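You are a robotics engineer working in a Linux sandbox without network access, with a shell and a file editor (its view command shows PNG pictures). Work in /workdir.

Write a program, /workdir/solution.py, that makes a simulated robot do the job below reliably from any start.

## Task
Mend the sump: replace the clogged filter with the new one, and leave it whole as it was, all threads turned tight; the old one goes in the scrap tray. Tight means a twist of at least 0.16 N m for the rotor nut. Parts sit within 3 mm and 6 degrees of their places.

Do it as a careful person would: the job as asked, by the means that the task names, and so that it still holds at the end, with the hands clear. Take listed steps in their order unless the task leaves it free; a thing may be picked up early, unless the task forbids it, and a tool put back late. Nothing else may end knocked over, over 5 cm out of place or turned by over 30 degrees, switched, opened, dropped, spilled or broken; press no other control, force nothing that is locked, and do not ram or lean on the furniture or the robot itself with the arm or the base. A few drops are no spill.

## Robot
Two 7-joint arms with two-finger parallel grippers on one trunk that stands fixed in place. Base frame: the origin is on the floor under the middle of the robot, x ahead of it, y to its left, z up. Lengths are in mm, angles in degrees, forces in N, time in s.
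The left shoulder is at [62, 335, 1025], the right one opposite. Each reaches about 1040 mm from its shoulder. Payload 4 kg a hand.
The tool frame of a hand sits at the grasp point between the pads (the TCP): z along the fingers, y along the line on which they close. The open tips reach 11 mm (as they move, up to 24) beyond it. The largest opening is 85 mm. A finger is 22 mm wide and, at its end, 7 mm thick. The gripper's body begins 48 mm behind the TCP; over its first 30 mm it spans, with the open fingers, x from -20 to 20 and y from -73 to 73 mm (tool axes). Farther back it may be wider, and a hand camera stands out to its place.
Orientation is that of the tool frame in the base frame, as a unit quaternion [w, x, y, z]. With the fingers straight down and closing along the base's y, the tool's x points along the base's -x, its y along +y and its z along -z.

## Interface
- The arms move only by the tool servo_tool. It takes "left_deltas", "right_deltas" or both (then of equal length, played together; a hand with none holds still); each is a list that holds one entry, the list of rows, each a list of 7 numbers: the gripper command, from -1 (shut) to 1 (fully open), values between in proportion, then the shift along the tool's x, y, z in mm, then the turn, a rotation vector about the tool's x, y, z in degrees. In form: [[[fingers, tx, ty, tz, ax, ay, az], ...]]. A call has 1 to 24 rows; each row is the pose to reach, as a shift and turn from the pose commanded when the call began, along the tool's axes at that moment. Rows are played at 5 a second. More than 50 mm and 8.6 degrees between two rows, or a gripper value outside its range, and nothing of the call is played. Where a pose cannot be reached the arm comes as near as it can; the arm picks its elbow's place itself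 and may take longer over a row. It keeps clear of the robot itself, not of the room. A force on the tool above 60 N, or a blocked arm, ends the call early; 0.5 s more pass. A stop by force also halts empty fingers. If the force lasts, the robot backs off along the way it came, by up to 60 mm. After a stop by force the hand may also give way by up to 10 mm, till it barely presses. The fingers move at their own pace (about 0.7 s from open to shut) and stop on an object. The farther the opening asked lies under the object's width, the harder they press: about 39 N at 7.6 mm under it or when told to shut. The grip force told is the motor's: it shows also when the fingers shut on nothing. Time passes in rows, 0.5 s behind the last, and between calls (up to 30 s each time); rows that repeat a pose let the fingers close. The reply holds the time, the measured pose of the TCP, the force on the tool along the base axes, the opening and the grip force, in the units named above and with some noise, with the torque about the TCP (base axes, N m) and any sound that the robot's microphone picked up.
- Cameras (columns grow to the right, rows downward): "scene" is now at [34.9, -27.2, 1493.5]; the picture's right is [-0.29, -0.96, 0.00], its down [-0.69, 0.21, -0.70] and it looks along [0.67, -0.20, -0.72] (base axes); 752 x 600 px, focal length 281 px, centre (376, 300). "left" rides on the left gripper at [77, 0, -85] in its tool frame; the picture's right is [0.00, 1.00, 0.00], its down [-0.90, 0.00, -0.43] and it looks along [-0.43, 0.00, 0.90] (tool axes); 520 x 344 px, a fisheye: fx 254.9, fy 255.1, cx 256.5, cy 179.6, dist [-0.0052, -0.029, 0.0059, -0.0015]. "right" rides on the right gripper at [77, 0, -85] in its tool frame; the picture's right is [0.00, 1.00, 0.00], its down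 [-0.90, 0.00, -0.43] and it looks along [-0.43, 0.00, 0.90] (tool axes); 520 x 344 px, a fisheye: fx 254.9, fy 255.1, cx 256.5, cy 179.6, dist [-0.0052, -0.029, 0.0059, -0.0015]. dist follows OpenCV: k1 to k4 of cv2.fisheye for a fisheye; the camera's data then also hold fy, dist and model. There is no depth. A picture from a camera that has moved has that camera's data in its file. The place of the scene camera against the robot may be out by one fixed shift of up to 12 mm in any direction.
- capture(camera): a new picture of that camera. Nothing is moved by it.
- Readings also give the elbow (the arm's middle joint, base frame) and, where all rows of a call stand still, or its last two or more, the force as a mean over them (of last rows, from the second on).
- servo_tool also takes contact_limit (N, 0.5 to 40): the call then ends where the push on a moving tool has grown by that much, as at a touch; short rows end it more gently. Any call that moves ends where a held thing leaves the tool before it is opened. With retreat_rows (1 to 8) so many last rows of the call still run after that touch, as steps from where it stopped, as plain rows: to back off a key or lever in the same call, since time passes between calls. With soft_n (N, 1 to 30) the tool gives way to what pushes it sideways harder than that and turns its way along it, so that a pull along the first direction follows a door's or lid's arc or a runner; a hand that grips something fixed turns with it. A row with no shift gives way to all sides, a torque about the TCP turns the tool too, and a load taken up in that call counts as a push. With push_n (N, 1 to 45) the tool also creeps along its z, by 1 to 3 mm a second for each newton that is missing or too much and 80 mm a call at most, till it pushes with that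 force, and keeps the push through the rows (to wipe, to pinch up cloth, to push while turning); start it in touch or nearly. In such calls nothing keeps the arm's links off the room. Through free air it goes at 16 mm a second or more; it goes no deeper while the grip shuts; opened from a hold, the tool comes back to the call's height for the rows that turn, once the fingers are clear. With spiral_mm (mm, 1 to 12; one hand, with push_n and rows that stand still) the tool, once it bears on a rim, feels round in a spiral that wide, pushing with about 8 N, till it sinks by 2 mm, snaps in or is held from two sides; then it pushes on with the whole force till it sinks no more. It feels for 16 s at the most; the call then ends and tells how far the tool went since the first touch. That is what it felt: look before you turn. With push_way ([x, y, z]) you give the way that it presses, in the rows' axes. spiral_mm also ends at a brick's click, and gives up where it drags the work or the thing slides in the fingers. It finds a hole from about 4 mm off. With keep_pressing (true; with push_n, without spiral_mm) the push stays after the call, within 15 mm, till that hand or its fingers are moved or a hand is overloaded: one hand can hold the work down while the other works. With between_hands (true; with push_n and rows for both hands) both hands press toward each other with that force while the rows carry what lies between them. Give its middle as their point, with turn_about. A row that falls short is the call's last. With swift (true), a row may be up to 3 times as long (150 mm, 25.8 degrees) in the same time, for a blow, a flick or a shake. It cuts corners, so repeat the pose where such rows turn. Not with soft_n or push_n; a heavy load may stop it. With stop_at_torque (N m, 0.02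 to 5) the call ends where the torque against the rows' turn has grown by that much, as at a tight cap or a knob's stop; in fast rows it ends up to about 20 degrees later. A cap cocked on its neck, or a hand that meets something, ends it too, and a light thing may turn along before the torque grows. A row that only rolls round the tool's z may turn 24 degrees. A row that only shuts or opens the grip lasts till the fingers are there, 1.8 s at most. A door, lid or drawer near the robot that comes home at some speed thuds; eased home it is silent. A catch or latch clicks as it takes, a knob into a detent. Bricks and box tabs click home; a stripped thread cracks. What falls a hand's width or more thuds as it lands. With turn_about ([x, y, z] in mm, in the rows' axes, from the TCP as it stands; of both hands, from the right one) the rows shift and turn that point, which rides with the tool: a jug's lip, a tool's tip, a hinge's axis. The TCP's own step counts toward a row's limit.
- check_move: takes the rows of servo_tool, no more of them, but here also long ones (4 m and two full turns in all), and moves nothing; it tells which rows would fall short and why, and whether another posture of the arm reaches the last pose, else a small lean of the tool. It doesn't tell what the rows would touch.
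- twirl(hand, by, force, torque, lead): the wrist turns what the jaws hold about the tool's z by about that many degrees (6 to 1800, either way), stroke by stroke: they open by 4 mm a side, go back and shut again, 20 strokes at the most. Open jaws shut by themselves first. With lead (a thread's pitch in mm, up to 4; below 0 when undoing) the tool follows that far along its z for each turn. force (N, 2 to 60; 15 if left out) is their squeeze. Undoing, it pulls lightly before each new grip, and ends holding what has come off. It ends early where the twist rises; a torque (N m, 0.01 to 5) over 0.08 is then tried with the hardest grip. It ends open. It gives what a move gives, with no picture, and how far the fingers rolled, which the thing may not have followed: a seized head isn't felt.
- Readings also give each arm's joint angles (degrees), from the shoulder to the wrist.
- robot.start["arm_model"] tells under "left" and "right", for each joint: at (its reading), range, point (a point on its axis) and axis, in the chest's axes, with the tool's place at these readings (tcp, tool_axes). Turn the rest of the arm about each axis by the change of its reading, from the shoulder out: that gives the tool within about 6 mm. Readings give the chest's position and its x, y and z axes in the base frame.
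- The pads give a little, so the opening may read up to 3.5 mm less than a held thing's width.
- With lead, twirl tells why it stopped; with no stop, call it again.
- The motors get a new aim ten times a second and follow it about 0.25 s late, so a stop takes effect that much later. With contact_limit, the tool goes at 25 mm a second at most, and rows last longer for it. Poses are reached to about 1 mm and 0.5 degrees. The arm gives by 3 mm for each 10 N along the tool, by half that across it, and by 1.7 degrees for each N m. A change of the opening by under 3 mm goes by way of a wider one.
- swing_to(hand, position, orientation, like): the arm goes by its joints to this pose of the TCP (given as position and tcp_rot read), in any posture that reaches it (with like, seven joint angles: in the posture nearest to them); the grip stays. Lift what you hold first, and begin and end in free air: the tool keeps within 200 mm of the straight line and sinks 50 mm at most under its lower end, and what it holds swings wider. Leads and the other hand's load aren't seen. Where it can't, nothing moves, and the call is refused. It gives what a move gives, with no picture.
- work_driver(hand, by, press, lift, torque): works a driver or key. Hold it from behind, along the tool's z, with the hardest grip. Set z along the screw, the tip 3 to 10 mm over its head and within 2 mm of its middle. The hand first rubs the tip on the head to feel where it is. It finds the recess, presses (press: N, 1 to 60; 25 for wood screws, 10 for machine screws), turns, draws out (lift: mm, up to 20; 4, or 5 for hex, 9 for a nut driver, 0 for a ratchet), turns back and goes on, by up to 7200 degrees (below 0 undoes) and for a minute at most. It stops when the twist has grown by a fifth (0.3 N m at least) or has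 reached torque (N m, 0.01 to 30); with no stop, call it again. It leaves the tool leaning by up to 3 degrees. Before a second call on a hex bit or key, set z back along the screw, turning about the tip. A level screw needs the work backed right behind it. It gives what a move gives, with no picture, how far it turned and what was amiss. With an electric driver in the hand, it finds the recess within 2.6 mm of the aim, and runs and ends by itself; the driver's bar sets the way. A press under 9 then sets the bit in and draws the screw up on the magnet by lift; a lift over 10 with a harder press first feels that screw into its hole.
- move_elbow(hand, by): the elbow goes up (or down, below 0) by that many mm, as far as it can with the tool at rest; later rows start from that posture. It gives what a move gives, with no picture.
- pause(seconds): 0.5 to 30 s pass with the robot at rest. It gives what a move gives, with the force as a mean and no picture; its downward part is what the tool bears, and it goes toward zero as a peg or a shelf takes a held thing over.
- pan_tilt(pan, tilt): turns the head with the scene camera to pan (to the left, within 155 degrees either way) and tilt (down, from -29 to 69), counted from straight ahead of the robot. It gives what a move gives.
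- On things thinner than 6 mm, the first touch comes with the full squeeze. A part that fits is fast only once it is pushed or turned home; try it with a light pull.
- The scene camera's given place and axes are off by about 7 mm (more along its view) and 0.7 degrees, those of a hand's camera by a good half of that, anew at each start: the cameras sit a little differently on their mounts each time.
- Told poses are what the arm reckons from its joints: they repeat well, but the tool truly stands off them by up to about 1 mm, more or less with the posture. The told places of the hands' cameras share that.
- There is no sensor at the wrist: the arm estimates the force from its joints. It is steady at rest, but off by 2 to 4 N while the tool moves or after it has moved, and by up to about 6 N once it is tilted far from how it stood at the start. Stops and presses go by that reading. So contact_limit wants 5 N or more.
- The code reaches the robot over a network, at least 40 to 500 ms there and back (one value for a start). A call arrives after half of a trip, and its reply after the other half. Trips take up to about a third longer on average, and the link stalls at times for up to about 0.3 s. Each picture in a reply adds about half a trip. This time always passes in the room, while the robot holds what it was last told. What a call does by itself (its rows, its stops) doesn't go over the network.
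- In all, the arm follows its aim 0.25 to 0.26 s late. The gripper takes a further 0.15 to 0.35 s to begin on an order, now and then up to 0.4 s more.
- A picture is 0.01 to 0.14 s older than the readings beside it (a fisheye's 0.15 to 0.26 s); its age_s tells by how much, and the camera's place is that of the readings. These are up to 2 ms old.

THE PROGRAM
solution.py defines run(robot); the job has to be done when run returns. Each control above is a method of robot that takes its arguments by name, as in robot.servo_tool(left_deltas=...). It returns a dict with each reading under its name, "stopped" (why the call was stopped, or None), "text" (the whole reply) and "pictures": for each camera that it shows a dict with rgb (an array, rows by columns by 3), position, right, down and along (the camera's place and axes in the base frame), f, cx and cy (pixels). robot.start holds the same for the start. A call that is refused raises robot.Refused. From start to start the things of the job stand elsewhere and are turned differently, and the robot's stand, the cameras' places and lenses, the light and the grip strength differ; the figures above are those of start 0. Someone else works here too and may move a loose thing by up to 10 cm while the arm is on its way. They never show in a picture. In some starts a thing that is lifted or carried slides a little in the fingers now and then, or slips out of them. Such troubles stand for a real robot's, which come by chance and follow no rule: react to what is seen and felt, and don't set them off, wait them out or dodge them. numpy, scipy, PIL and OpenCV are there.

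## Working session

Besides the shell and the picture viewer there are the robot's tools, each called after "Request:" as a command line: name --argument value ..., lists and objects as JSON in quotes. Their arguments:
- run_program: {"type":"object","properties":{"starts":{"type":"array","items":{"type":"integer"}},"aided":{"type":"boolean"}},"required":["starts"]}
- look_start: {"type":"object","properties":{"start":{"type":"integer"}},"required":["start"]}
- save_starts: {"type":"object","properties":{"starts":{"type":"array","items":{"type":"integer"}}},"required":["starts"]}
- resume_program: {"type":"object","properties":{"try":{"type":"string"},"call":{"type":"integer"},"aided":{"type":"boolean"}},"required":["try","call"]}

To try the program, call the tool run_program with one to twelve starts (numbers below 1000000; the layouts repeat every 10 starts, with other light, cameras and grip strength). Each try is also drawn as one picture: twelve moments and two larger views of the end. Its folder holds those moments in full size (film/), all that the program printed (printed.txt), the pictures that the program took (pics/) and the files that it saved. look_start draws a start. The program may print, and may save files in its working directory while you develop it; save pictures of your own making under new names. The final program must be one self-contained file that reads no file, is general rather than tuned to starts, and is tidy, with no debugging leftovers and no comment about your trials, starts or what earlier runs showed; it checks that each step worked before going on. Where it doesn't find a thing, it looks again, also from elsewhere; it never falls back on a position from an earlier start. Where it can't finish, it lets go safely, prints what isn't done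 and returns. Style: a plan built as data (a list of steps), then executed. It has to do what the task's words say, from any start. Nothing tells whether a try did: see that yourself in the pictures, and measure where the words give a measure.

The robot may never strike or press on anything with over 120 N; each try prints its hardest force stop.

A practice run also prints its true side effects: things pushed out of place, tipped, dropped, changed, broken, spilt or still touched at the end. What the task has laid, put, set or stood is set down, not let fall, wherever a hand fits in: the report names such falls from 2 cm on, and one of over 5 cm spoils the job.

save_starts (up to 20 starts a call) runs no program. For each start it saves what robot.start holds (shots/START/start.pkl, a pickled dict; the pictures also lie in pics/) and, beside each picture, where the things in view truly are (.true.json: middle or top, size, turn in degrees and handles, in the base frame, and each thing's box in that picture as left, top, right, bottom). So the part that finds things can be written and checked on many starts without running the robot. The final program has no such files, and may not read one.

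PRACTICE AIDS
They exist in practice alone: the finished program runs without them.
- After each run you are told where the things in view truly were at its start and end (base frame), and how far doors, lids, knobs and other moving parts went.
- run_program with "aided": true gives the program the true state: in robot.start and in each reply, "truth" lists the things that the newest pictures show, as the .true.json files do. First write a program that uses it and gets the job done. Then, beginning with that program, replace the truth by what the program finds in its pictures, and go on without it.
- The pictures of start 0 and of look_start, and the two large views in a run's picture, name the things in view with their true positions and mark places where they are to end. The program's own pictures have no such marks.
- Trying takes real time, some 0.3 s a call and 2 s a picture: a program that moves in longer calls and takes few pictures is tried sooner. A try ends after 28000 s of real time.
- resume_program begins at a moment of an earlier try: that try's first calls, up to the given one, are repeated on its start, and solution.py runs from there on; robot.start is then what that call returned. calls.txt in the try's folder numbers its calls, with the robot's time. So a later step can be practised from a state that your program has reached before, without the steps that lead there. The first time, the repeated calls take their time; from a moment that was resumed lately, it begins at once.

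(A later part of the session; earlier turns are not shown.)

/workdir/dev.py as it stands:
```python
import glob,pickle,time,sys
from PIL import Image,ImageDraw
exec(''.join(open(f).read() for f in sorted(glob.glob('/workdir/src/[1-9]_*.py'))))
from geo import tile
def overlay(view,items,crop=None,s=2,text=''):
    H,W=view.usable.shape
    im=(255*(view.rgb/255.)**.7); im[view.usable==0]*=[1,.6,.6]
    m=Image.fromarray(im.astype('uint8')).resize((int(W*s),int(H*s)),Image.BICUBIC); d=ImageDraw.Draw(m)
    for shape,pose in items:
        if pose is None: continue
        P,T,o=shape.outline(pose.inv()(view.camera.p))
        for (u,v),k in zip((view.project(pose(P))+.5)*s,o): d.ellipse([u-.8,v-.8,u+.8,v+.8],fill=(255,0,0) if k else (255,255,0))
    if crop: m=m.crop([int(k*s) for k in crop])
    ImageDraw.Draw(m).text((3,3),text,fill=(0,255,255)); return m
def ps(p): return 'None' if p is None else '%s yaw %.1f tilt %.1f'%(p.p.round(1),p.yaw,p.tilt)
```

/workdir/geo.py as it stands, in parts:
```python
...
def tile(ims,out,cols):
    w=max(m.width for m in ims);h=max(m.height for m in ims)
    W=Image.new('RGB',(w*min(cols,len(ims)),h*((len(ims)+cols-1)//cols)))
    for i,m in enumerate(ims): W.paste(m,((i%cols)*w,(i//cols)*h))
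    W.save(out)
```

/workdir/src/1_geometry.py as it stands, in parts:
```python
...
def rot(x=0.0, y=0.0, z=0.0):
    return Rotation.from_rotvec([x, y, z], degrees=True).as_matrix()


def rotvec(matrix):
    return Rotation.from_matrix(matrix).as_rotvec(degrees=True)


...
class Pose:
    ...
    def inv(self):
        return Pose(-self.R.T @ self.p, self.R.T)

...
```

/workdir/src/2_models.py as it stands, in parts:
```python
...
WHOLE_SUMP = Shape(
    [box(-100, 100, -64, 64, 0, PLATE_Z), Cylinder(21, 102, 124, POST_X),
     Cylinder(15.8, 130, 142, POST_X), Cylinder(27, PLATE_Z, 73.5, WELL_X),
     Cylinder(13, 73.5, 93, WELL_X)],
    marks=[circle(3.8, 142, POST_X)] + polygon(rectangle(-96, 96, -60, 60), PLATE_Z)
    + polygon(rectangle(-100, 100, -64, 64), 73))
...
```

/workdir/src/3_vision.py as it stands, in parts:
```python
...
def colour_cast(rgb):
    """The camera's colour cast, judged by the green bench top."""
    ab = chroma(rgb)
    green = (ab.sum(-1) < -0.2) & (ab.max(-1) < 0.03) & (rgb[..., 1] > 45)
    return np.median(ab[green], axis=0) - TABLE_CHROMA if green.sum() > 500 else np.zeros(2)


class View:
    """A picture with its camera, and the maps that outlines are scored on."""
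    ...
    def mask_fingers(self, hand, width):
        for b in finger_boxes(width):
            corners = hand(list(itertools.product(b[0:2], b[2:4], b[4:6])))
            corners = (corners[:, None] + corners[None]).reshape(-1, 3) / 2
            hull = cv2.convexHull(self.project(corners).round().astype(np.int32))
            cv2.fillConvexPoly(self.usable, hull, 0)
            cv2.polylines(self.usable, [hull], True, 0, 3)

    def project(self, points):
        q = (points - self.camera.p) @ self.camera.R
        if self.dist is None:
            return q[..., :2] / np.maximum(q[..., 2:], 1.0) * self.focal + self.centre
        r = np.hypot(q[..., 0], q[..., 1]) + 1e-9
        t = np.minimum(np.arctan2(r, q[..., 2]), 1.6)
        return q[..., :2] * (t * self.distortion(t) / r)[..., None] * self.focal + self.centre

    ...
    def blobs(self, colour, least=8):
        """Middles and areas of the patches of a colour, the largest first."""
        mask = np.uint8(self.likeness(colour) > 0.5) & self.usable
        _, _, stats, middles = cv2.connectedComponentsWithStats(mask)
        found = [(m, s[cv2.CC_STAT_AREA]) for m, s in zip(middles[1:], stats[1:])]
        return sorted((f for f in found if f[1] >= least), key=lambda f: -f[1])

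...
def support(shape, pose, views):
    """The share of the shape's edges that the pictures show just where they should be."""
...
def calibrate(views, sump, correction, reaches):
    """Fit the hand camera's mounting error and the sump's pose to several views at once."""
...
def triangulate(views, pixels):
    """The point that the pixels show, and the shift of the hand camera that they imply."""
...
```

Request:
run_program --starts '[0,1,2,3,4,5,6,7,8,9]' --aided true

```text
start 0: the program ran to its end; ended at 40 s after 26 calls; force stops 0; side effects: none; picture: runs/011_start0/film.png
truly, at the start (base frame, mm): filter middle [727.0, -19.0, 771.0], turned 126.0 degrees; flat strainer middle [668.0, -205.0, 819.0], turned -90.0 degrees; blue basket middle [668.0, -160.0, 802.0], turned -90.0 degrees; spray rotor middle [668.0, -250.0, 853.0], turned -90.0 degrees; rotor nut middle [668.0, -250.0, 874.0], turned -90.0 degrees; scrap tray top [709.0, -558.0, 744.0], turned -113.0 degrees
truly, at the end (base frame, mm): filter middle [727.0, -19.0, 771.0], turned 126.0 degrees; flat strainer middle [668.0, -205.0, 819.0], turned -90.0 degrees; blue basket middle [668.0, -160.0, 802.0], turned -90.0 degrees; spray rotor middle [668.0, -250.0, 853.0], turned -90.0 degrees; rotor nut middle [668.0, -250.0, 874.0], turned -90.0 degrees; scrap tray top [709.0, -558.0, 744.0], turned -113.0 degrees; leaflet middle [983.0, -284.0, 873.0], turned -82.0 degrees; scrap tray middle [709.0, -558.0, 757.0], turned -113.0 degrees
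left None [0.41 0.18] [-14.5, 4.1, -6.3, 86.8, 0.3, 89.1, 148.1]
[27.1, 18.0, 62.8, 77.1, -16.0, 94.3, -146.7]
t 10.6
right None [0.2  0.23] [-15.8, 8.9, 3.5, 81.3, -0.6, 90.0, 1.4]
right None [0.33 0.14] [8.7, 40.3, -9.8, 43.7, 6.5, 96.4, -2.6]
   creep [0.65 0.16]
right None [1.22 0.18] [15.2, 47.5, 9.2, 51.2, -6.8, 81.7, -85.8]
   creep [0.1  0.16]
right None [0.98 0.25] [16.1, 26.4, 7.0, 99.9, -9.0, 26.0, -81.5]
   creep [0.14 0.  ]
right None [0.46 0.31] [0.3, 27.6, -15.7, 99.1, 16.6, 26.6, -13.3]
   creep [0.1 0. ]
right None [0.49 0.38] [-15.1, 32.6, -39.7, 98.1, 41.2, 33.1, 56.4]
   creep [0.32 0.15]
right None [0.64 0.02] [1.0, 50.3, -28.2, 50.6, 21.5, 83.2, 79.6]
   creep [0.41 0.11]
right None [0.91 0.32] [4.2, 47.3, -7.7, 55.8, 5.9, 77.4, -2.5]
   creep [0.32 0.  ]

start 1: the program ran to its end; ended at 41 s after 26 calls; force stops 0; side effects: none; picture: runs/011_start1/film.png
truly, at the start (base frame, mm): filter middle [833.0, -106.0, 771.0], turned 54.0 degrees; flat strainer middle [668.0, -155.0, 819.0], turned -90.0 degrees; blue basket middle [668.0, -110.0, 802.0], turned -90.0 degrees; spray rotor middle [668.0, -200.0, 853.0], turned -90.0 degrees; rotor nut middle [668.0, -200.0, 874.0], turned -90.0 degrees; scrap tray top [681.0, -486.0, 744.0], turned -67.0 degrees; scrap tray middle [681.0, -486.0, 757.0], turned -67.0 degrees
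truly, at the end (base frame, mm): filter middle [833.0, -106.0, 771.0], turned 54.0 degrees; flat strainer middle [668.0, -155.0, 819.0], turned -90.0 degrees; blue basket middle [668.0, -110.0, 802.0], turned -90.0 degrees; spray rotor middle [668.0, -200.0, 853.0], turned -90.0 degrees; rotor nut middle [668.0, -200.0, 874.0], turned -90.0 degrees; scrap tray top [681.0, -486.0, 744.0], turned -67.0 degrees; scrap tray middle [681.0, -486.0, 757.0], turned -67.0 degrees; leaflet middle [1031.0, -99.0, 873.0], turned -79.0 degrees
left None [1.12 0.21] [-10.8, 3.9, -2.1, 87.0, 0.0, 88.9, 148.7]
[116.9, -39.2, 75.7, 95.3, 37.9, 94.7, 138.5]
t 10.2
right None [0.46 0.23] [-16.9, 8.7, 2.0, 81.5, -0.2, 89.7, -0.3]
right None [1.53 0.32] [13.7, 42.8, -10.0, 39.0, 6.6, 98.6, -2.9]
   creep [0.37 0.16]
right None [0.65 0.26] [18.3, 49.6, 6.5, 46.9, -4.8, 83.8, -87.6]
   creep [0.24 0.09]
right None [0.41 0.2 ] [19.4, 27.7, 5.1, 97.3, -5.6, 27.0, -85.2]
   creep [0.52 0.15]
right None [0.59 0.45] [4.6, 29.1, -17.0, 96.6, 19.8, 28.4, -16.9]
   creep [0.2  0.16]
right None [0.76 0.48] [-10.7, 34.5, -41.2, 95.9, 43.7, 34.7, 54.9]
   creep [0.14 0.07]
right None [0.78 0.25] [5.9, 52.3, -28.9, 46.5, 22.4, 85.0, 79.3]
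   creep [0.33 0.11]
right None [0.59 0.36] [8.2, 48.9, -9.3, 52.6, 7.1, 79.2, -3.9]
   creep [0.22 0.11]

start 2: the program ran to its end; ended at 40 s after 26 calls; force stops 0; side effects: none; picture: runs/011_start2/film.png
truly, at the start (base frame, mm): filter middle [682.0, 130.0, 771.0], turned 28.0 degrees; flat strainer middle [668.0, -155.0, 819.0], turned -90.0 degrees; blue basket middle [668.0, -110.0, 802.0], turned -90.0 degrees; spray rotor middle [668.0, -200.0, 853.0], turned -90.0 degrees; rotor nut middle [668.0, -200.0, 874.0], turned -90.0 degrees; scrap tray top [857.0, -569.0, 744.0], turned -89.0 degrees
truly, at the end (base frame, mm): filter middle [682.0, 130.0, 771.0], turned 28.0 degrees; flat strainer middle [668.0, -155.0, 819.0], turned -90.0 degrees; blue basket middle [668.0, -110.0, 802.0], turned -90.0 degrees; spray rotor middle [668.0, -200.0, 853.0], turned -90.0 degrees; rotor nut middle [668.0, -200.0, 874.0], turned -90.0 degrees; scrap tray top [857.0, -569.0, 744.0], turned -89.0 degrees; leaflet middle [928.0, -272.0, 873.0], turned -87.0 degrees
left None [1.23 0.27] [1.8, 3.6, 11.5, 87.5, -0.8, 89.0, 149.5]
[-39.6, 27.8, -73.9, 82.3, 26.6, 89.4, 147.5]
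t 10.7
right None [0.41 0.26] [-21.3, 8.9, -3.1, 81.3, 0.4, 89.7, 0.5]
right None [2.6  0.51] [13.6, 43.3, -10.9, 38.7, 7.7, 99.0, -3.0]
   creep [0.41 0.  ]
right None [0.81 0.14] [18.6, 49.6, 7.2, 47.1, -5.5, 83.5, -86.9]
   creep [0.36 0.09]
right None [0.61 0.36] [19.3, 27.7, 5.4, 97.4, -7.0, 26.9, -83.6]
   creep [0.42 0.16]
right None [0.46 0.26] [3.0, 29.5, -18.9, 96.3, 20.3, 28.7, -16.2]
   creep [0.1  0.13]
right None [0.65 0.22] [-10.1, 34.2, -40.5, 95.8, 43.4, 34.7, 55.0]
   creep [0.14 0.  ]
right None [0.5  0.27] [5.9, 52.3, -29.2, 46.5, 22.8, 85.2, 79.6]
   creep [0.14 0.23]
right None [0.68 0.16] [8.0, 48.8, -9.6, 53.2, 7.3, 78.4, -3.5]
   creep [0.14 0.11]

start 3: the program ran to its end; ended at 39 s after 26 calls; force stops 0; side effects: none; picture: runs/011_start3/film.png
truly, at the start (base frame, mm): filter middle [804.0, -56.0, 771.0], turned -150.0 degrees; flat strainer middle [668.0, -105.0, 819.0], turned -90.0 degrees; blue basket middle [668.0, -60.0, 802.0], turned -90.0 degrees; spray rotor middle [668.0, -150.0, 853.0], turned -90.0 degrees; rotor nut middle [668.0, -150.0, 874.0], turned -90.0 degrees; scrap tray top [664.0, -609.0, 744.0], turned -114.0 degrees
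truly, at the end (base frame, mm): filter middle [804.0, -56.0, 771.0], turned -150.0 degrees; flat strainer middle [668.0, -105.0, 819.0], turned -90.0 degrees; blue basket middle [668.0, -60.0, 802.0], turned -90.0 degrees; spray rotor middle [668.0, -150.0, 853.0], turned -90.0 degrees; rotor nut middle [668.0, -150.0, 874.0], turned -90.0 degrees; scrap tray top [664.0, -609.0, 744.0], turned -114.0 degrees; leaflet middle [992.0, -18.0, 873.0], turned -86.0 degrees
left None [1.26 0.21] [-8.5, 4.0, 0.2, 86.8, -0.2, 89.4, 148.7]
[-46.8, 20.7, -87.4, 83.4, 20.8, 95.1, 141.6]
t 10.6
right None [0.73 0.25] [-20.3, 9.0, -2.3, 81.2, 0.5, 89.8, 0.4]
right None [1.45 0.27] [18.4, 46.7, -11.6, 31.4, 8.6, 102.2, -2.8]
   creep [0.58 0.  ]
right None [1.41 0.46] [21.6, 52.8, 4.7, 40.4, -4.1, 87.2, -88.0]
   creep [0.41 0.09]
right None [0.53 0.16] [22.5, 29.5, 3.6, 94.0, -4.2, 28.5, -86.0]
   creep [0.22 0.  ]
right None [0.63 0.41] [7.0, 31.4, -20.2, 93.4, 22.7, 30.1, -18.6]
   creep [0.14 0.16]
right None [0.37 0.44] [-7.1, 36.8, -43.4, 93.2, 46.4, 36.5, 53.9]
   creep [0.24 0.16]
right None [0.88 0.34] [11.7, 55.9, -30.4, 39.0, 25.0, 89.5, 80.3]
   creep [0.51 0.16]
right None [1.04 0.31] [11.5, 51.0, -12.7, 49.2, 9.7, 80.6, -4.5]
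   creep [0.14 0.17]

start 4: the program ran to its end; ended at 40 s after 26 calls; force stops 0; side effects: none; picture: runs/011_start4/film.png
truly, at the start (base frame, mm): filter middle [589.0, -6.0, 771.0], turned 44.0 degrees; flat strainer middle [668.0, -205.0, 819.0], turned -90.0 degrees; blue basket middle [668.0, -160.0, 802.0], turned -90.0 degrees; spray rotor middle [668.0, -250.0, 853.0], turned -90.0 degrees; rotor nut middle [668.0, -250.0, 874.0], turned -90.0 degrees; scrap tray top [830.0, -566.0, 744.0], turned -103.0 degrees
truly, at the end (base frame, mm): filter middle [589.0, -6.0, 771.0], turned 44.0 degrees; flat strainer middle [668.0, -205.0, 819.0], turned -90.0 degrees; blue basket middle [668.0, -160.0, 802.0], turned -90.0 degrees; spray rotor middle [668.0, -250.0, 853.0], turned -90.0 degrees; rotor nut middle [668.0, -250.0, 874.0], turned -90.0 degrees; scrap tray top [830.0, -566.0, 744.0], turned -103.0 degrees; leaflet middle [875.0, -134.0, 873.0], turned -89.0 degrees; scrap tray middle [830.0, -566.0, 757.0], turned -103.0 degrees
left None [1.7  0.23] [1.7, 3.9, 11.1, 87.1, -0.8, 89.1, 149.6]
[117.9, -34.9, 75.6, 85.7, 34.6, 101.6, 142.7]
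t 11.1
right None [0.14 0.25] [-16.0, 8.7, 3.1, 81.5, -0.4, 89.6, -0.2]
right None [1.57 0.35] [8.7, 40.4, -9.6, 43.7, 6.0, 96.6, -3.1]
   creep [0.24 0.11]
right None [0.24 0.45] [15.2, 47.4, 9.4, 51.5, -7.1, 81.5, -85.8]
   creep [0.42 0.09]
right None [0.87 0.38] [17.5, 26.5, 8.2, 99.8, -8.2, 25.9, -83.2]
   creep [0.14 0.11]
right None [0.85 0.25] [-0.1, 27.7, -16.7, 98.8, 18.3, 27.5, -15.8]
   creep [0.24 0.16]
right None [0.25 0.34] [-14.2, 32.3, -38.9, 98.2, 41.8, 33.1, 55.4]
   creep [0.33 0.  ]
right None [0.62 0.12] [1.1, 50.1, -27.6, 50.8, 20.9, 83.0, 79.2]
   creep [0.1 0. ]
right None [0.94 0.33] [4.5, 47.1, -7.0, 56.2, 5.3, 76.7, -3.4]
   creep [0.22 0.11]

start 5: the program ran to its end; ended at 41 s after 26 calls; force stops 0; side effects: none; picture: runs/011_start5/film.png
truly, at the start (base frame, mm): filter middle [725.0, 25.0, 771.0], turned 98.0 degrees; flat strainer middle [668.0, -255.0, 819.0], turned -90.0 degrees; blue basket middle [668.0, -210.0, 802.0], turned -90.0 degrees; spray rotor middle [668.0, -300.0, 853.0], turned -90.0 degrees; rotor nut middle [668.0, -300.0, 874.0], turned -90.0 degrees; scrap tray top [702.0, -744.0, 744.0], turned -106.0 degrees
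truly, at the end (base frame, mm): filter middle [725.0, 25.0, 771.0], turned 98.0 degrees; flat strainer middle [668.0, -255.0, 819.0], turned -90.0 degrees; blue basket middle [668.0, -210.0, 802.0], turned -90.0 degrees; spray rotor middle [668.0, -300.0, 853.0], turned -90.0 degrees; rotor nut middle [668.0, -300.0, 874.0], turned -90.0 degrees; scrap tray top [702.0, -744.0, 744.0], turned -106.0 degrees; leaflet middle [876.0, -377.0, 873.0], turned -85.0 degrees
left None [1.1  0.28] [7.4, 3.8, 17.7, 87.2, -1.3, 89.1, 150.4]
[-18.1, -0.4, -3.3, 84.6, 0.0, 95.8, -165.2]
t 12.5
right None [0.1  0.28] [-20.5, 9.1, -2.0, 81.1, 0.1, 89.9, 0.7]
right None [0.46 0.51] [4.5, 38.2, -7.9, 47.4, 5.4, 94.4, -2.3]
   creep [0.57 0.11]
right None [0.57 0.37] [11.5, 46.4, 11.2, 53.8, -8.4, 80.8, -84.7]
   creep [0.42 0.  ]
right None [0.67 0.26] [22.1, 26.3, 22.0, 101.8, -24.8, 27.2, -67.6]
   creep [0.44 0.  ]
right None [1.13 0.48] [6.0, 25.5, -1.2, 101.2, 1.1, 25.0, -0.3]
   creep [0.17 0.11]
right None [0.43 0.37] [-11.0, 28.3, -25.4, 100.0, 26.7, 28.1, 68.2]
   creep [0.14 0.08]
right None [0.77 0.42] [1.6, 46.9, -12.5, 53.8, 8.8, 80.3, 85.8]
   creep [0.55 0.11]
right None [0.33 0.23] [6.3, 46.0, 7.9, 57.9, -5.6, 76.4, 3.8]
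   creep [0.17 0.11]

start 6: the program ran to its end; ended at 43 s after 26 calls; force stops 0; side effects: none; picture: runs/011_start6/film.png
truly, at the start (base frame, mm): filter middle [715.0, -42.0, 771.0], turned -14.0 degrees; flat strainer middle [668.0, -205.0, 819.0], turned -90.0 degrees; blue basket middle [668.0, -160.0, 802.0], turned -90.0 degrees; spray rotor middle [668.0, -250.0, 853.0], turned -90.0 degrees; rotor nut middle [668.0, -250.0, 874.0], turned -90.0 degrees; scrap tray top [774.0, -703.0, 744.0], turned -87.0 degrees
truly, at the end (base frame, mm): filter middle [715.0, -42.0, 771.0], turned -14.0 degrees; flat strainer middle [668.0, -205.0, 819.0], turned -90.0 degrees; blue basket middle [668.0, -160.0, 802.0], turned -90.0 degrees; spray rotor middle [668.0, -250.0, 853.0], turned -90.0 degrees; rotor nut middle [668.0, -250.0, 874.0], turned -90.0 degrees; scrap tray top [774.0, -703.0, 744.0], turned -87.0 degrees; leaflet middle [1003.0, -353.0, 873.0], turned -83.0 degrees
left None [0.46 0.18] [-0.3, 3.7, 9.1, 87.2, -0.7, 89.1, 149.3]
[110.2, -25.6, 67.5, 90.1, 23.9, 99.3, 139.2]
t 11.5
right None [0.3  0.17] [-14.7, 8.7, 4.7, 81.5, -0.6, 89.7, 0.3]
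right None [0.57 0.38] [8.7, 40.3, -9.4, 43.7, 5.9, 96.4, -2.8]
   creep [0.3  0.11]
right None [1.07 0.25] [15.3, 47.5, 9.8, 51.5, -7.2, 81.7, -86.1]
   creep [0.2 0.2]
right None [0.81 0.25] [17.5, 26.4, 8.3, 99.6, -8.5, 26.3, -82.7]
   creep [0.36 0.2 ]
right None [0.87 0.21] [-0.5, 27.8, -17.0, 98.8, 18.1, 27.2, -15.2]
   creep [0.36 0.11]
right None [0.42 0.26] [-14.2, 32.1, -38.7, 98.6, 41.8, 32.5, 54.9]
   creep [0.1 0. ]
right None [0.5  0.41] [1.1, 50.1, -27.9, 51.0, 21.5, 82.8, 79.2]
   creep [0.14 0.  ]
right None [0.3  0.24] [4.1, 47.2, -7.5, 55.9, 5.5, 77.1, -3.1]
   creep [0.1 0. ]

start 7: the program ran to its end; ended at 41 s after 26 calls; force stops 0; side effects: none; picture: runs/011_start7/film.png
truly, at the start (base frame, mm): filter middle [627.0, 149.0, 771.0], turned -123.0 degrees; flat strainer middle [718.0, -155.0, 819.0], turned -90.0 degrees; blue basket middle [718.0, -110.0, 802.0], turned -90.0 degrees; spray rotor middle [718.0, -200.0, 853.0], turned -90.0 degrees; rotor nut middle [718.0, -200.0, 874.0], turned -90.0 degrees; scrap tray top [680.0, -504.0, 744.0], turned -125.0 degrees
truly, at the end (base frame, mm): filter middle [627.0, 149.0, 771.0], turned -123.0 degrees; flat strainer middle [718.0, -155.0, 819.0], turned -90.0 degrees; blue basket middle [718.0, -110.0, 802.0], turned -90.0 degrees; spray rotor middle [718.0, -200.0, 853.0], turned -90.0 degrees; rotor nut middle [718.0, -200.0, 874.0], turned -90.0 degrees; scrap tray top [680.0, -504.0, 744.0], turned -125.0 degrees; leaflet middle [954.0, -152.0, 873.0], turned -90.0 degrees; scrap tray middle [680.0, -504.0, 757.0], turned -125.0 degrees
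left None [0.66 0.26] [-26.3, 4.7, -19.6, 86.4, 1.7, 89.1, 146.9]
[126.5, -29.8, 72.1, 83.6, 29.2, 104.2, 130.8]
t 9.6
right None [0.47 0.27] [-15.6, 8.7, 3.7, 81.5, -0.6, 89.6, 0.3]
right None [1.26 0.25] [13.3, 47.9, -9.6, 29.3, 7.4, 100.2, -2.6]
   creep [0.33 0.  ]
right None [0.42 0.11] [16.2, 55.5, 5.2, 34.9, -4.4, 86.8, -88.6]
   creep [0.22 0.14]
right None [0.5  0.23] [17.7, 33.3, 4.4, 87.1, -4.3, 31.7, -86.8]
   creep [0.51 0.  ]
right None [0.71 0.42] [2.4, 35.3, -19.9, 86.1, 21.3, 33.6, -16.2]
   creep [0.14 0.  ]
right None [1.13 0.27] [-9.1, 40.0, -41.3, 86.2, 45.2, 39.6, 56.0]
   creep [0.17 0.07]
right None [0.53 0.12] [7.8, 57.6, -27.6, 34.5, 23.5, 87.9, 81.7]
   creep [0.14 0.07]
right None [0.87 0.58] [8.0, 59.1, -12.3, 32.0, 10.3, 89.8, -3.2]
   creep [0.3  0.11]

start 8: the program ran to its end; ended at 43 s after 26 calls; force stops 0; side effects: none; picture: runs/011_start8/film.png
truly, at the start (base frame, mm): filter middle [645.0, 25.0, 771.0], turned -160.0 degrees; flat strainer middle [668.0, -205.0, 819.0], turned -90.0 degrees; blue basket middle [668.0, -160.0, 802.0], turned -90.0 degrees; spray rotor middle [668.0, -250.0, 853.0], turned -90.0 degrees; rotor nut middle [668.0, -250.0, 874.0], turned -90.0 degrees; scrap tray top [731.0, -549.0, 744.0], turned -70.0 degrees
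truly, at the end (base frame, mm): filter middle [645.0, 25.0, 771.0], turned -160.0 degrees; flat strainer middle [668.0, -205.0, 819.0], turned -90.0 degrees; blue basket middle [668.0, -160.0, 802.0], turned -90.0 degrees; spray rotor middle [668.0, -250.0, 853.0], turned -90.0 degrees; rotor nut middle [668.0, -250.0, 874.0], turned -90.0 degrees; scrap tray top [731.0, -549.0, 744.0], turned -70.0 degrees; scrap tray middle [731.0, -549.0, 757.0], turned -70.0 degrees; leaflet middle [1001.0, -152.0, 873.0], turned -93.0 degrees
left None [0.92 0.26] [-7.4, 4.1, 1.4, 86.7, -0.2, 89.4, 148.7]
[-51.7, 32.1, -91.3, 82.4, 32.4, 97.1, 144.7]
t 10.9
right None [0.57 0.48] [-21.4, 9.1, -3.6, 81.0, 0.8, 90.1, 0.4]
right None [2.75 0.43] [8.6, 40.2, -9.4, 43.7, 6.1, 96.1, -2.8]
   creep [0.36 0.11]
right None [0.22 0.28] [15.2, 47.6, 9.4, 51.2, -7.2, 81.9, -85.8]
   creep [0.   0.58]
right None [0.47 0.26] [16.2, 26.3, 7.1, 99.9, -9.3, 25.9, -81.2]
   creep [0.33 0.  ]
right None [0.86 0.45] [-0.5, 28.0, -17.0, 98.7, 18.1, 27.4, -14.6]
   creep [0.14 0.16]
right None [1.18 0.35] [-14.5, 32.0, -38.8, 98.8, 41.7, 32.2, 55.4]
   creep [0.22 0.16]
right None [1.44 0.54] [1.3, 50.5, -28.0, 50.1, 21.4, 83.7, 79.7]
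   creep [0.37 0.2 ]
right None [0.22 0.45] [4.2, 47.3, -7.5, 55.8, 5.6, 77.3, -3.1]
   creep [0.3  0.11]

start 9: the program ran to its end; ended at 41 s after 26 calls; force stops 0; side effects: none; picture: runs/011_start9/film.png
truly, at the start (base frame, mm): filter middle [606.0, -31.0, 771.0], turned 163.0 degrees; flat strainer middle [668.0, -205.0, 819.0], turned -90.0 degrees; blue basket middle [668.0, -160.0, 802.0], turned -90.0 degrees; spray rotor middle [668.0, -250.0, 853.0], turned -90.0 degrees; rotor nut middle [668.0, -250.0, 874.0], turned -90.0 degrees; scrap tray top [729.0, -598.0, 744.0], turned -76.0 degrees
truly, at the end (base frame, mm): filter middle [606.0, -31.0, 771.0], turned 163.0 degrees; flat strainer middle [668.0, -205.0, 819.0], turned -90.0 degrees; blue basket middle [668.0, -160.0, 802.0], turned -90.0 degrees; spray rotor middle [668.0, -250.0, 853.0], turned -90.0 degrees; rotor nut middle [668.0, -250.0, 874.0], turned -90.0 degrees; scrap tray top [729.0, -598.0, 744.0], turned -76.0 degrees; leaflet middle [951.0, -245.0, 873.0], turned -106.0 degrees; scrap tray middle [729.0, -598.0, 757.0], turned -76.0 degrees
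left None [0.54 0.26] [11.3, 3.6, 21.8, 87.6, -1.5, 88.9, 150.5]
[-52.7, 29.1, -86.7, 84.2, 29.1, 93.3, 148.3]
t 11.6
right None [0.49 0.29] [-18.7, 9.0, -0.1, 81.2, 0.0, 90.0, 0.9]
right None [1.54 0.35] [8.5, 40.4, -10.0, 43.7, 6.7, 96.3, -3.1]
   creep [0.14 0.2 ]
right None [0.46 0.34] [15.1, 47.6, 8.9, 51.0, -6.6, 82.0, -86.0]
   creep [0.32 0.23]
right None [0.43 0.25] [16.4, 26.4, 7.2, 99.7, -8.4, 26.2, -82.5]
   creep [0.3  0.16]
right None [0.66 0.19] [0.5, 27.6, -15.6, 99.1, 17.0, 26.7, -14.0]
   creep [0.1 0. ]
right None [1.33 0.18] [-14.8, 32.4, -39.5, 98.4, 42.1, 32.9, 55.2]
   creep [0.37 0.  ]
right None [1.07 0.19] [1.2, 50.4, -27.8, 50.3, 21.1, 83.4, 79.5]
   creep [0.62 0.16]
right None [0.66 0.17] [4.4, 47.1, -7.3, 56.1, 5.6, 76.9, -2.8]
   creep [0.22 0.11]
```

```bash
cd /workdir; ls runs
```

```text
002_start0
003_start0
004_start0
005_start0
006_start0
007_start0
008_start0
009_start0
010_start0
011_start0
011_start1
011_start2
011_start3
011_start4
011_start5
011_start6
011_start7
011_start8
011_start9
```

```bash
cd /workdir; cat > t2.py <<'E'
from dev import *
def load(s):
    D=pickle.load(open(f'runs/011_start{s}/survey.pkl','rb')); cast=colour_cast(D['start']['pictures']['right']['rgb']); vs=[]
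    for sh in D['shots'][3:]:
        v=View(sh['pic'],cast); v.hand=Pose(sh['p'],sh['R']); v.w=sh['w']; v.mask_fingers(v.hand,sh['w']); vs.append(v)
    T={t['name']:t for t in D['start']['truth']}
    return D,vs,np.array(T['flat strainer']['centre'][:2]+[740.])
def nutpix(v,N):
    e=v.project(N); return min((b for b in v.blobs('orange',60)),key=lambda b:np.linalg.norm(b[0]-e))[0]
if __name__=='__main__':
  out={}
  for s in range(10):
    D,vs,S=load(s); N=S+[0,-45,136]
    m=[(v.hand.inv()@v.told) for v in vs]; mp=np.array([x.p for x in m])
    for sel in ([0,1,2,3,4,5,6],[0,1,3,5,6]):
        u=[vs[i] for i in sel]
        for v in u: v.camera=v.told
        pt,sh=triangulate(u,[nutpix(v,N) for v in u])
        sump,corr=calibrate(u,Pose([pt[0],pt[1]+45,pt[2]-136],rot(z=-90)),Pose(sh),(5,4,4,3,3,2,2,2))
        print(s,'tri',(pt-N).round(1),sh.round(1),'| fit',(sump.p-S).round(2),round(sump.yaw,2),corr.p.round(2),rotvec(corr.R).round(2),'%.2f'%support(WHOLE_SUMP,sump,u))
        out.setdefault(s,(sump,corr))
    print('   mount',mp.mean(0).round(2),mp.std(0).round(2))
    if s==1: tile([overlay(v,[(WHOLE_SUMP,sump)],s=1.1) for v in vs[:6]],'v/a.png',3)
E
python3 t2.py
```

```text
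0 tri [-0.5  0.4 -0.9] [-3.1  0.6 -5.8] | fit [-0.15  0.79 -0.53] -90.16 [-4.19  0.19 -5.76] [-0.1   0.36 -0.19] 0.60
0 tri [-0.5  0.4 -1.3] [-3.2  0.4 -4.9] | fit [-0.1   0.69 -1.5 ] -90.47 [-3.68 -0.06 -4.82] [-0.07  0.19  0.17] 0.60
   mount [ 76.76  -0.23 -84.06] [0.47 0.26 0.21]
1 tri [ 0.5  0.1 -0.1] [-4.4  3.3  0.1] | fit [ 0.59  0.09 -0.07] -90.28 [-4.02  2.27 -0.74] [-0.3  -0.09  0.2 ] 0.61
1 tri [0.5 0.1 0. ] [-4.4  3.2  0.7] | fit [ 0.66 -0.   -0.18] -90.41 [-3.62  2.3  -0.63] [-0.27 -0.21  0.4 ] 0.60
   mount [ 7.692e+01 -5.000e-02 -8.397e+01] [0.25 0.27 0.38]
2 tri [-0.3  0.6 -1.3] [3.7 1.4 9.5] | fit [-0.51  0.45 -1.37] -89.91 [3.81 0.52 8.53] [-0.3   0.03  0.32] 0.59
2 tri [-0.2  0.5 -1.1] [3.7 1.5 9.7] | fit [-0.49  0.3  -1.61] -90.04 [4.33 0.59 8.87] [-0.28 -0.1   0.5 ] 0.60
   mount [ 7.688e+01 -7.000e-02 -8.413e+01] [0.35 0.26 0.3 ]
3 tri [ 0.4 -0.  -0.6] [-2.6 -4.5  4.2] | fit [ 0.47  0.4  -0.52] -90.43 [-1.41 -4.14  4.3 ] [ 0.08 -0.3   0.15] 0.59
3 tri [ 0.3  0.2 -0.5] [-2.9 -4.5  4.6] | fit [ 0.43  0.46 -0.26] -90.3 [-1.29 -4.2   4.06] [ 0.05 -0.34  0.09] 0.58
   mount [ 76.87   0.15 -83.97] [0.35 0.5  0.1 ]
4 tri [-0.1  0.3 -1.6] [-4.4  0.9 -2.1] | fit [-0.05  0.4  -1.76] -90.36 [-3.66  0.97 -2.91] [-0.02 -0.18  0.28] 0.57
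4 tri [-0.1  0.4 -2.1] [-4.6  0.9 -1.7] | fit [-0.14  0.6  -2.52] -90.27 [-3.49  0.71 -2.22] [-0.05 -0.27  0.29] 0.58
   mount [ 76.77   0.22 -84.03] [0.34 0.43 0.25]
5 tri [ 0.2 -0.6 -0.8] [ 7.   0.6 -2.9] | fit [ 0.07 -0.95 -0.68] -90.17 [ 6.25 -0.75 -5.55] [-0.4   0.3   0.41] 0.61
5 tri [ 0.2 -0.5 -0.5] [ 6.9  0.7 -2.8] | fit [ 0.05 -0.92 -0.86] -90.12 [ 6.45 -1.17 -5.39] [-0.5   0.24  0.49] 0.60
   mount [ 76.71   0.19 -83.99] [0.43 0.33 0.13]
6 tri [ 0.4  0.3 -0.4] [ 4.1 -1.4  1. ] | fit [0.06 0.17 0.1 ] -89.72 [ 4.31 -2.62 -0.58] [-0.41  0.01 -0.01] 0.58
6 tri [ 0.4  0.3 -0.5] [ 4.  -1.4  1.6] | fit [ 0.07  0.13 -0.14] -89.72 [ 4.38 -2.69 -0.21] [-0.4  -0.02  0.1 ] 0.57
   mount [ 76.74  -0.21 -84.07] [0.32 0.44 0.17]
7 tri [0.9 0.3 0. ] [ 0.5 -0.8  7.1] | fit [0.8  0.13 0.14] -90.15 [ 0.93 -1.87  5.21] [-0.36 -0.12  0.18] 0.56
7 tri [0.9 0.4 0.2] [ 0.4 -0.8  7.3] | fit [0.74 0.22 0.51] -89.95 [ 1.1  -2.16  4.87] [-0.46 -0.17  0.1 ] 0.55
   mount [ 76.8   -0.19 -83.96] [0.3  0.32 0.28]
8 tri [ 0.3  0.5 -0.5] [ 1.2  0.7 -1.8] | fit [-0.08  0.59 -0.54] -90.04 [ 1.88  0.52 -2.66] [-0.05 -0.21  0.52] 0.62
8 tri [ 0.3  0.6 -0.3] [ 1.   0.6 -1.5] | fit [ 0.    0.57 -0.73] -90.15 [ 1.85  0.28 -2.52] [-0.06 -0.24  0.69] 0.62
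   mount [ 76.95  -0.18 -83.88] [0.42 0.43 0.16]
9 tri [ 1.3 -0.1 -1.1] [ 0.2 -2.5  4.6] | fit [ 1.09  0.16 -0.94] -90.08 [ 0.63 -2.84  4.39] [-0.11 -0.12  0.1 ] 0.55
9 tri [ 1.3 -0.1 -1.3] [ 0.1 -2.8  5.4] | fit [ 1.19  0.07 -1.62] -90.02 [ 0.74 -3.53  4.89] [-0.18 -0.15  0.21] 0.55
   mount [ 7.697e+01  1.000e-02 -8.392e+01] [0.25 0.43 0.2 ]
```

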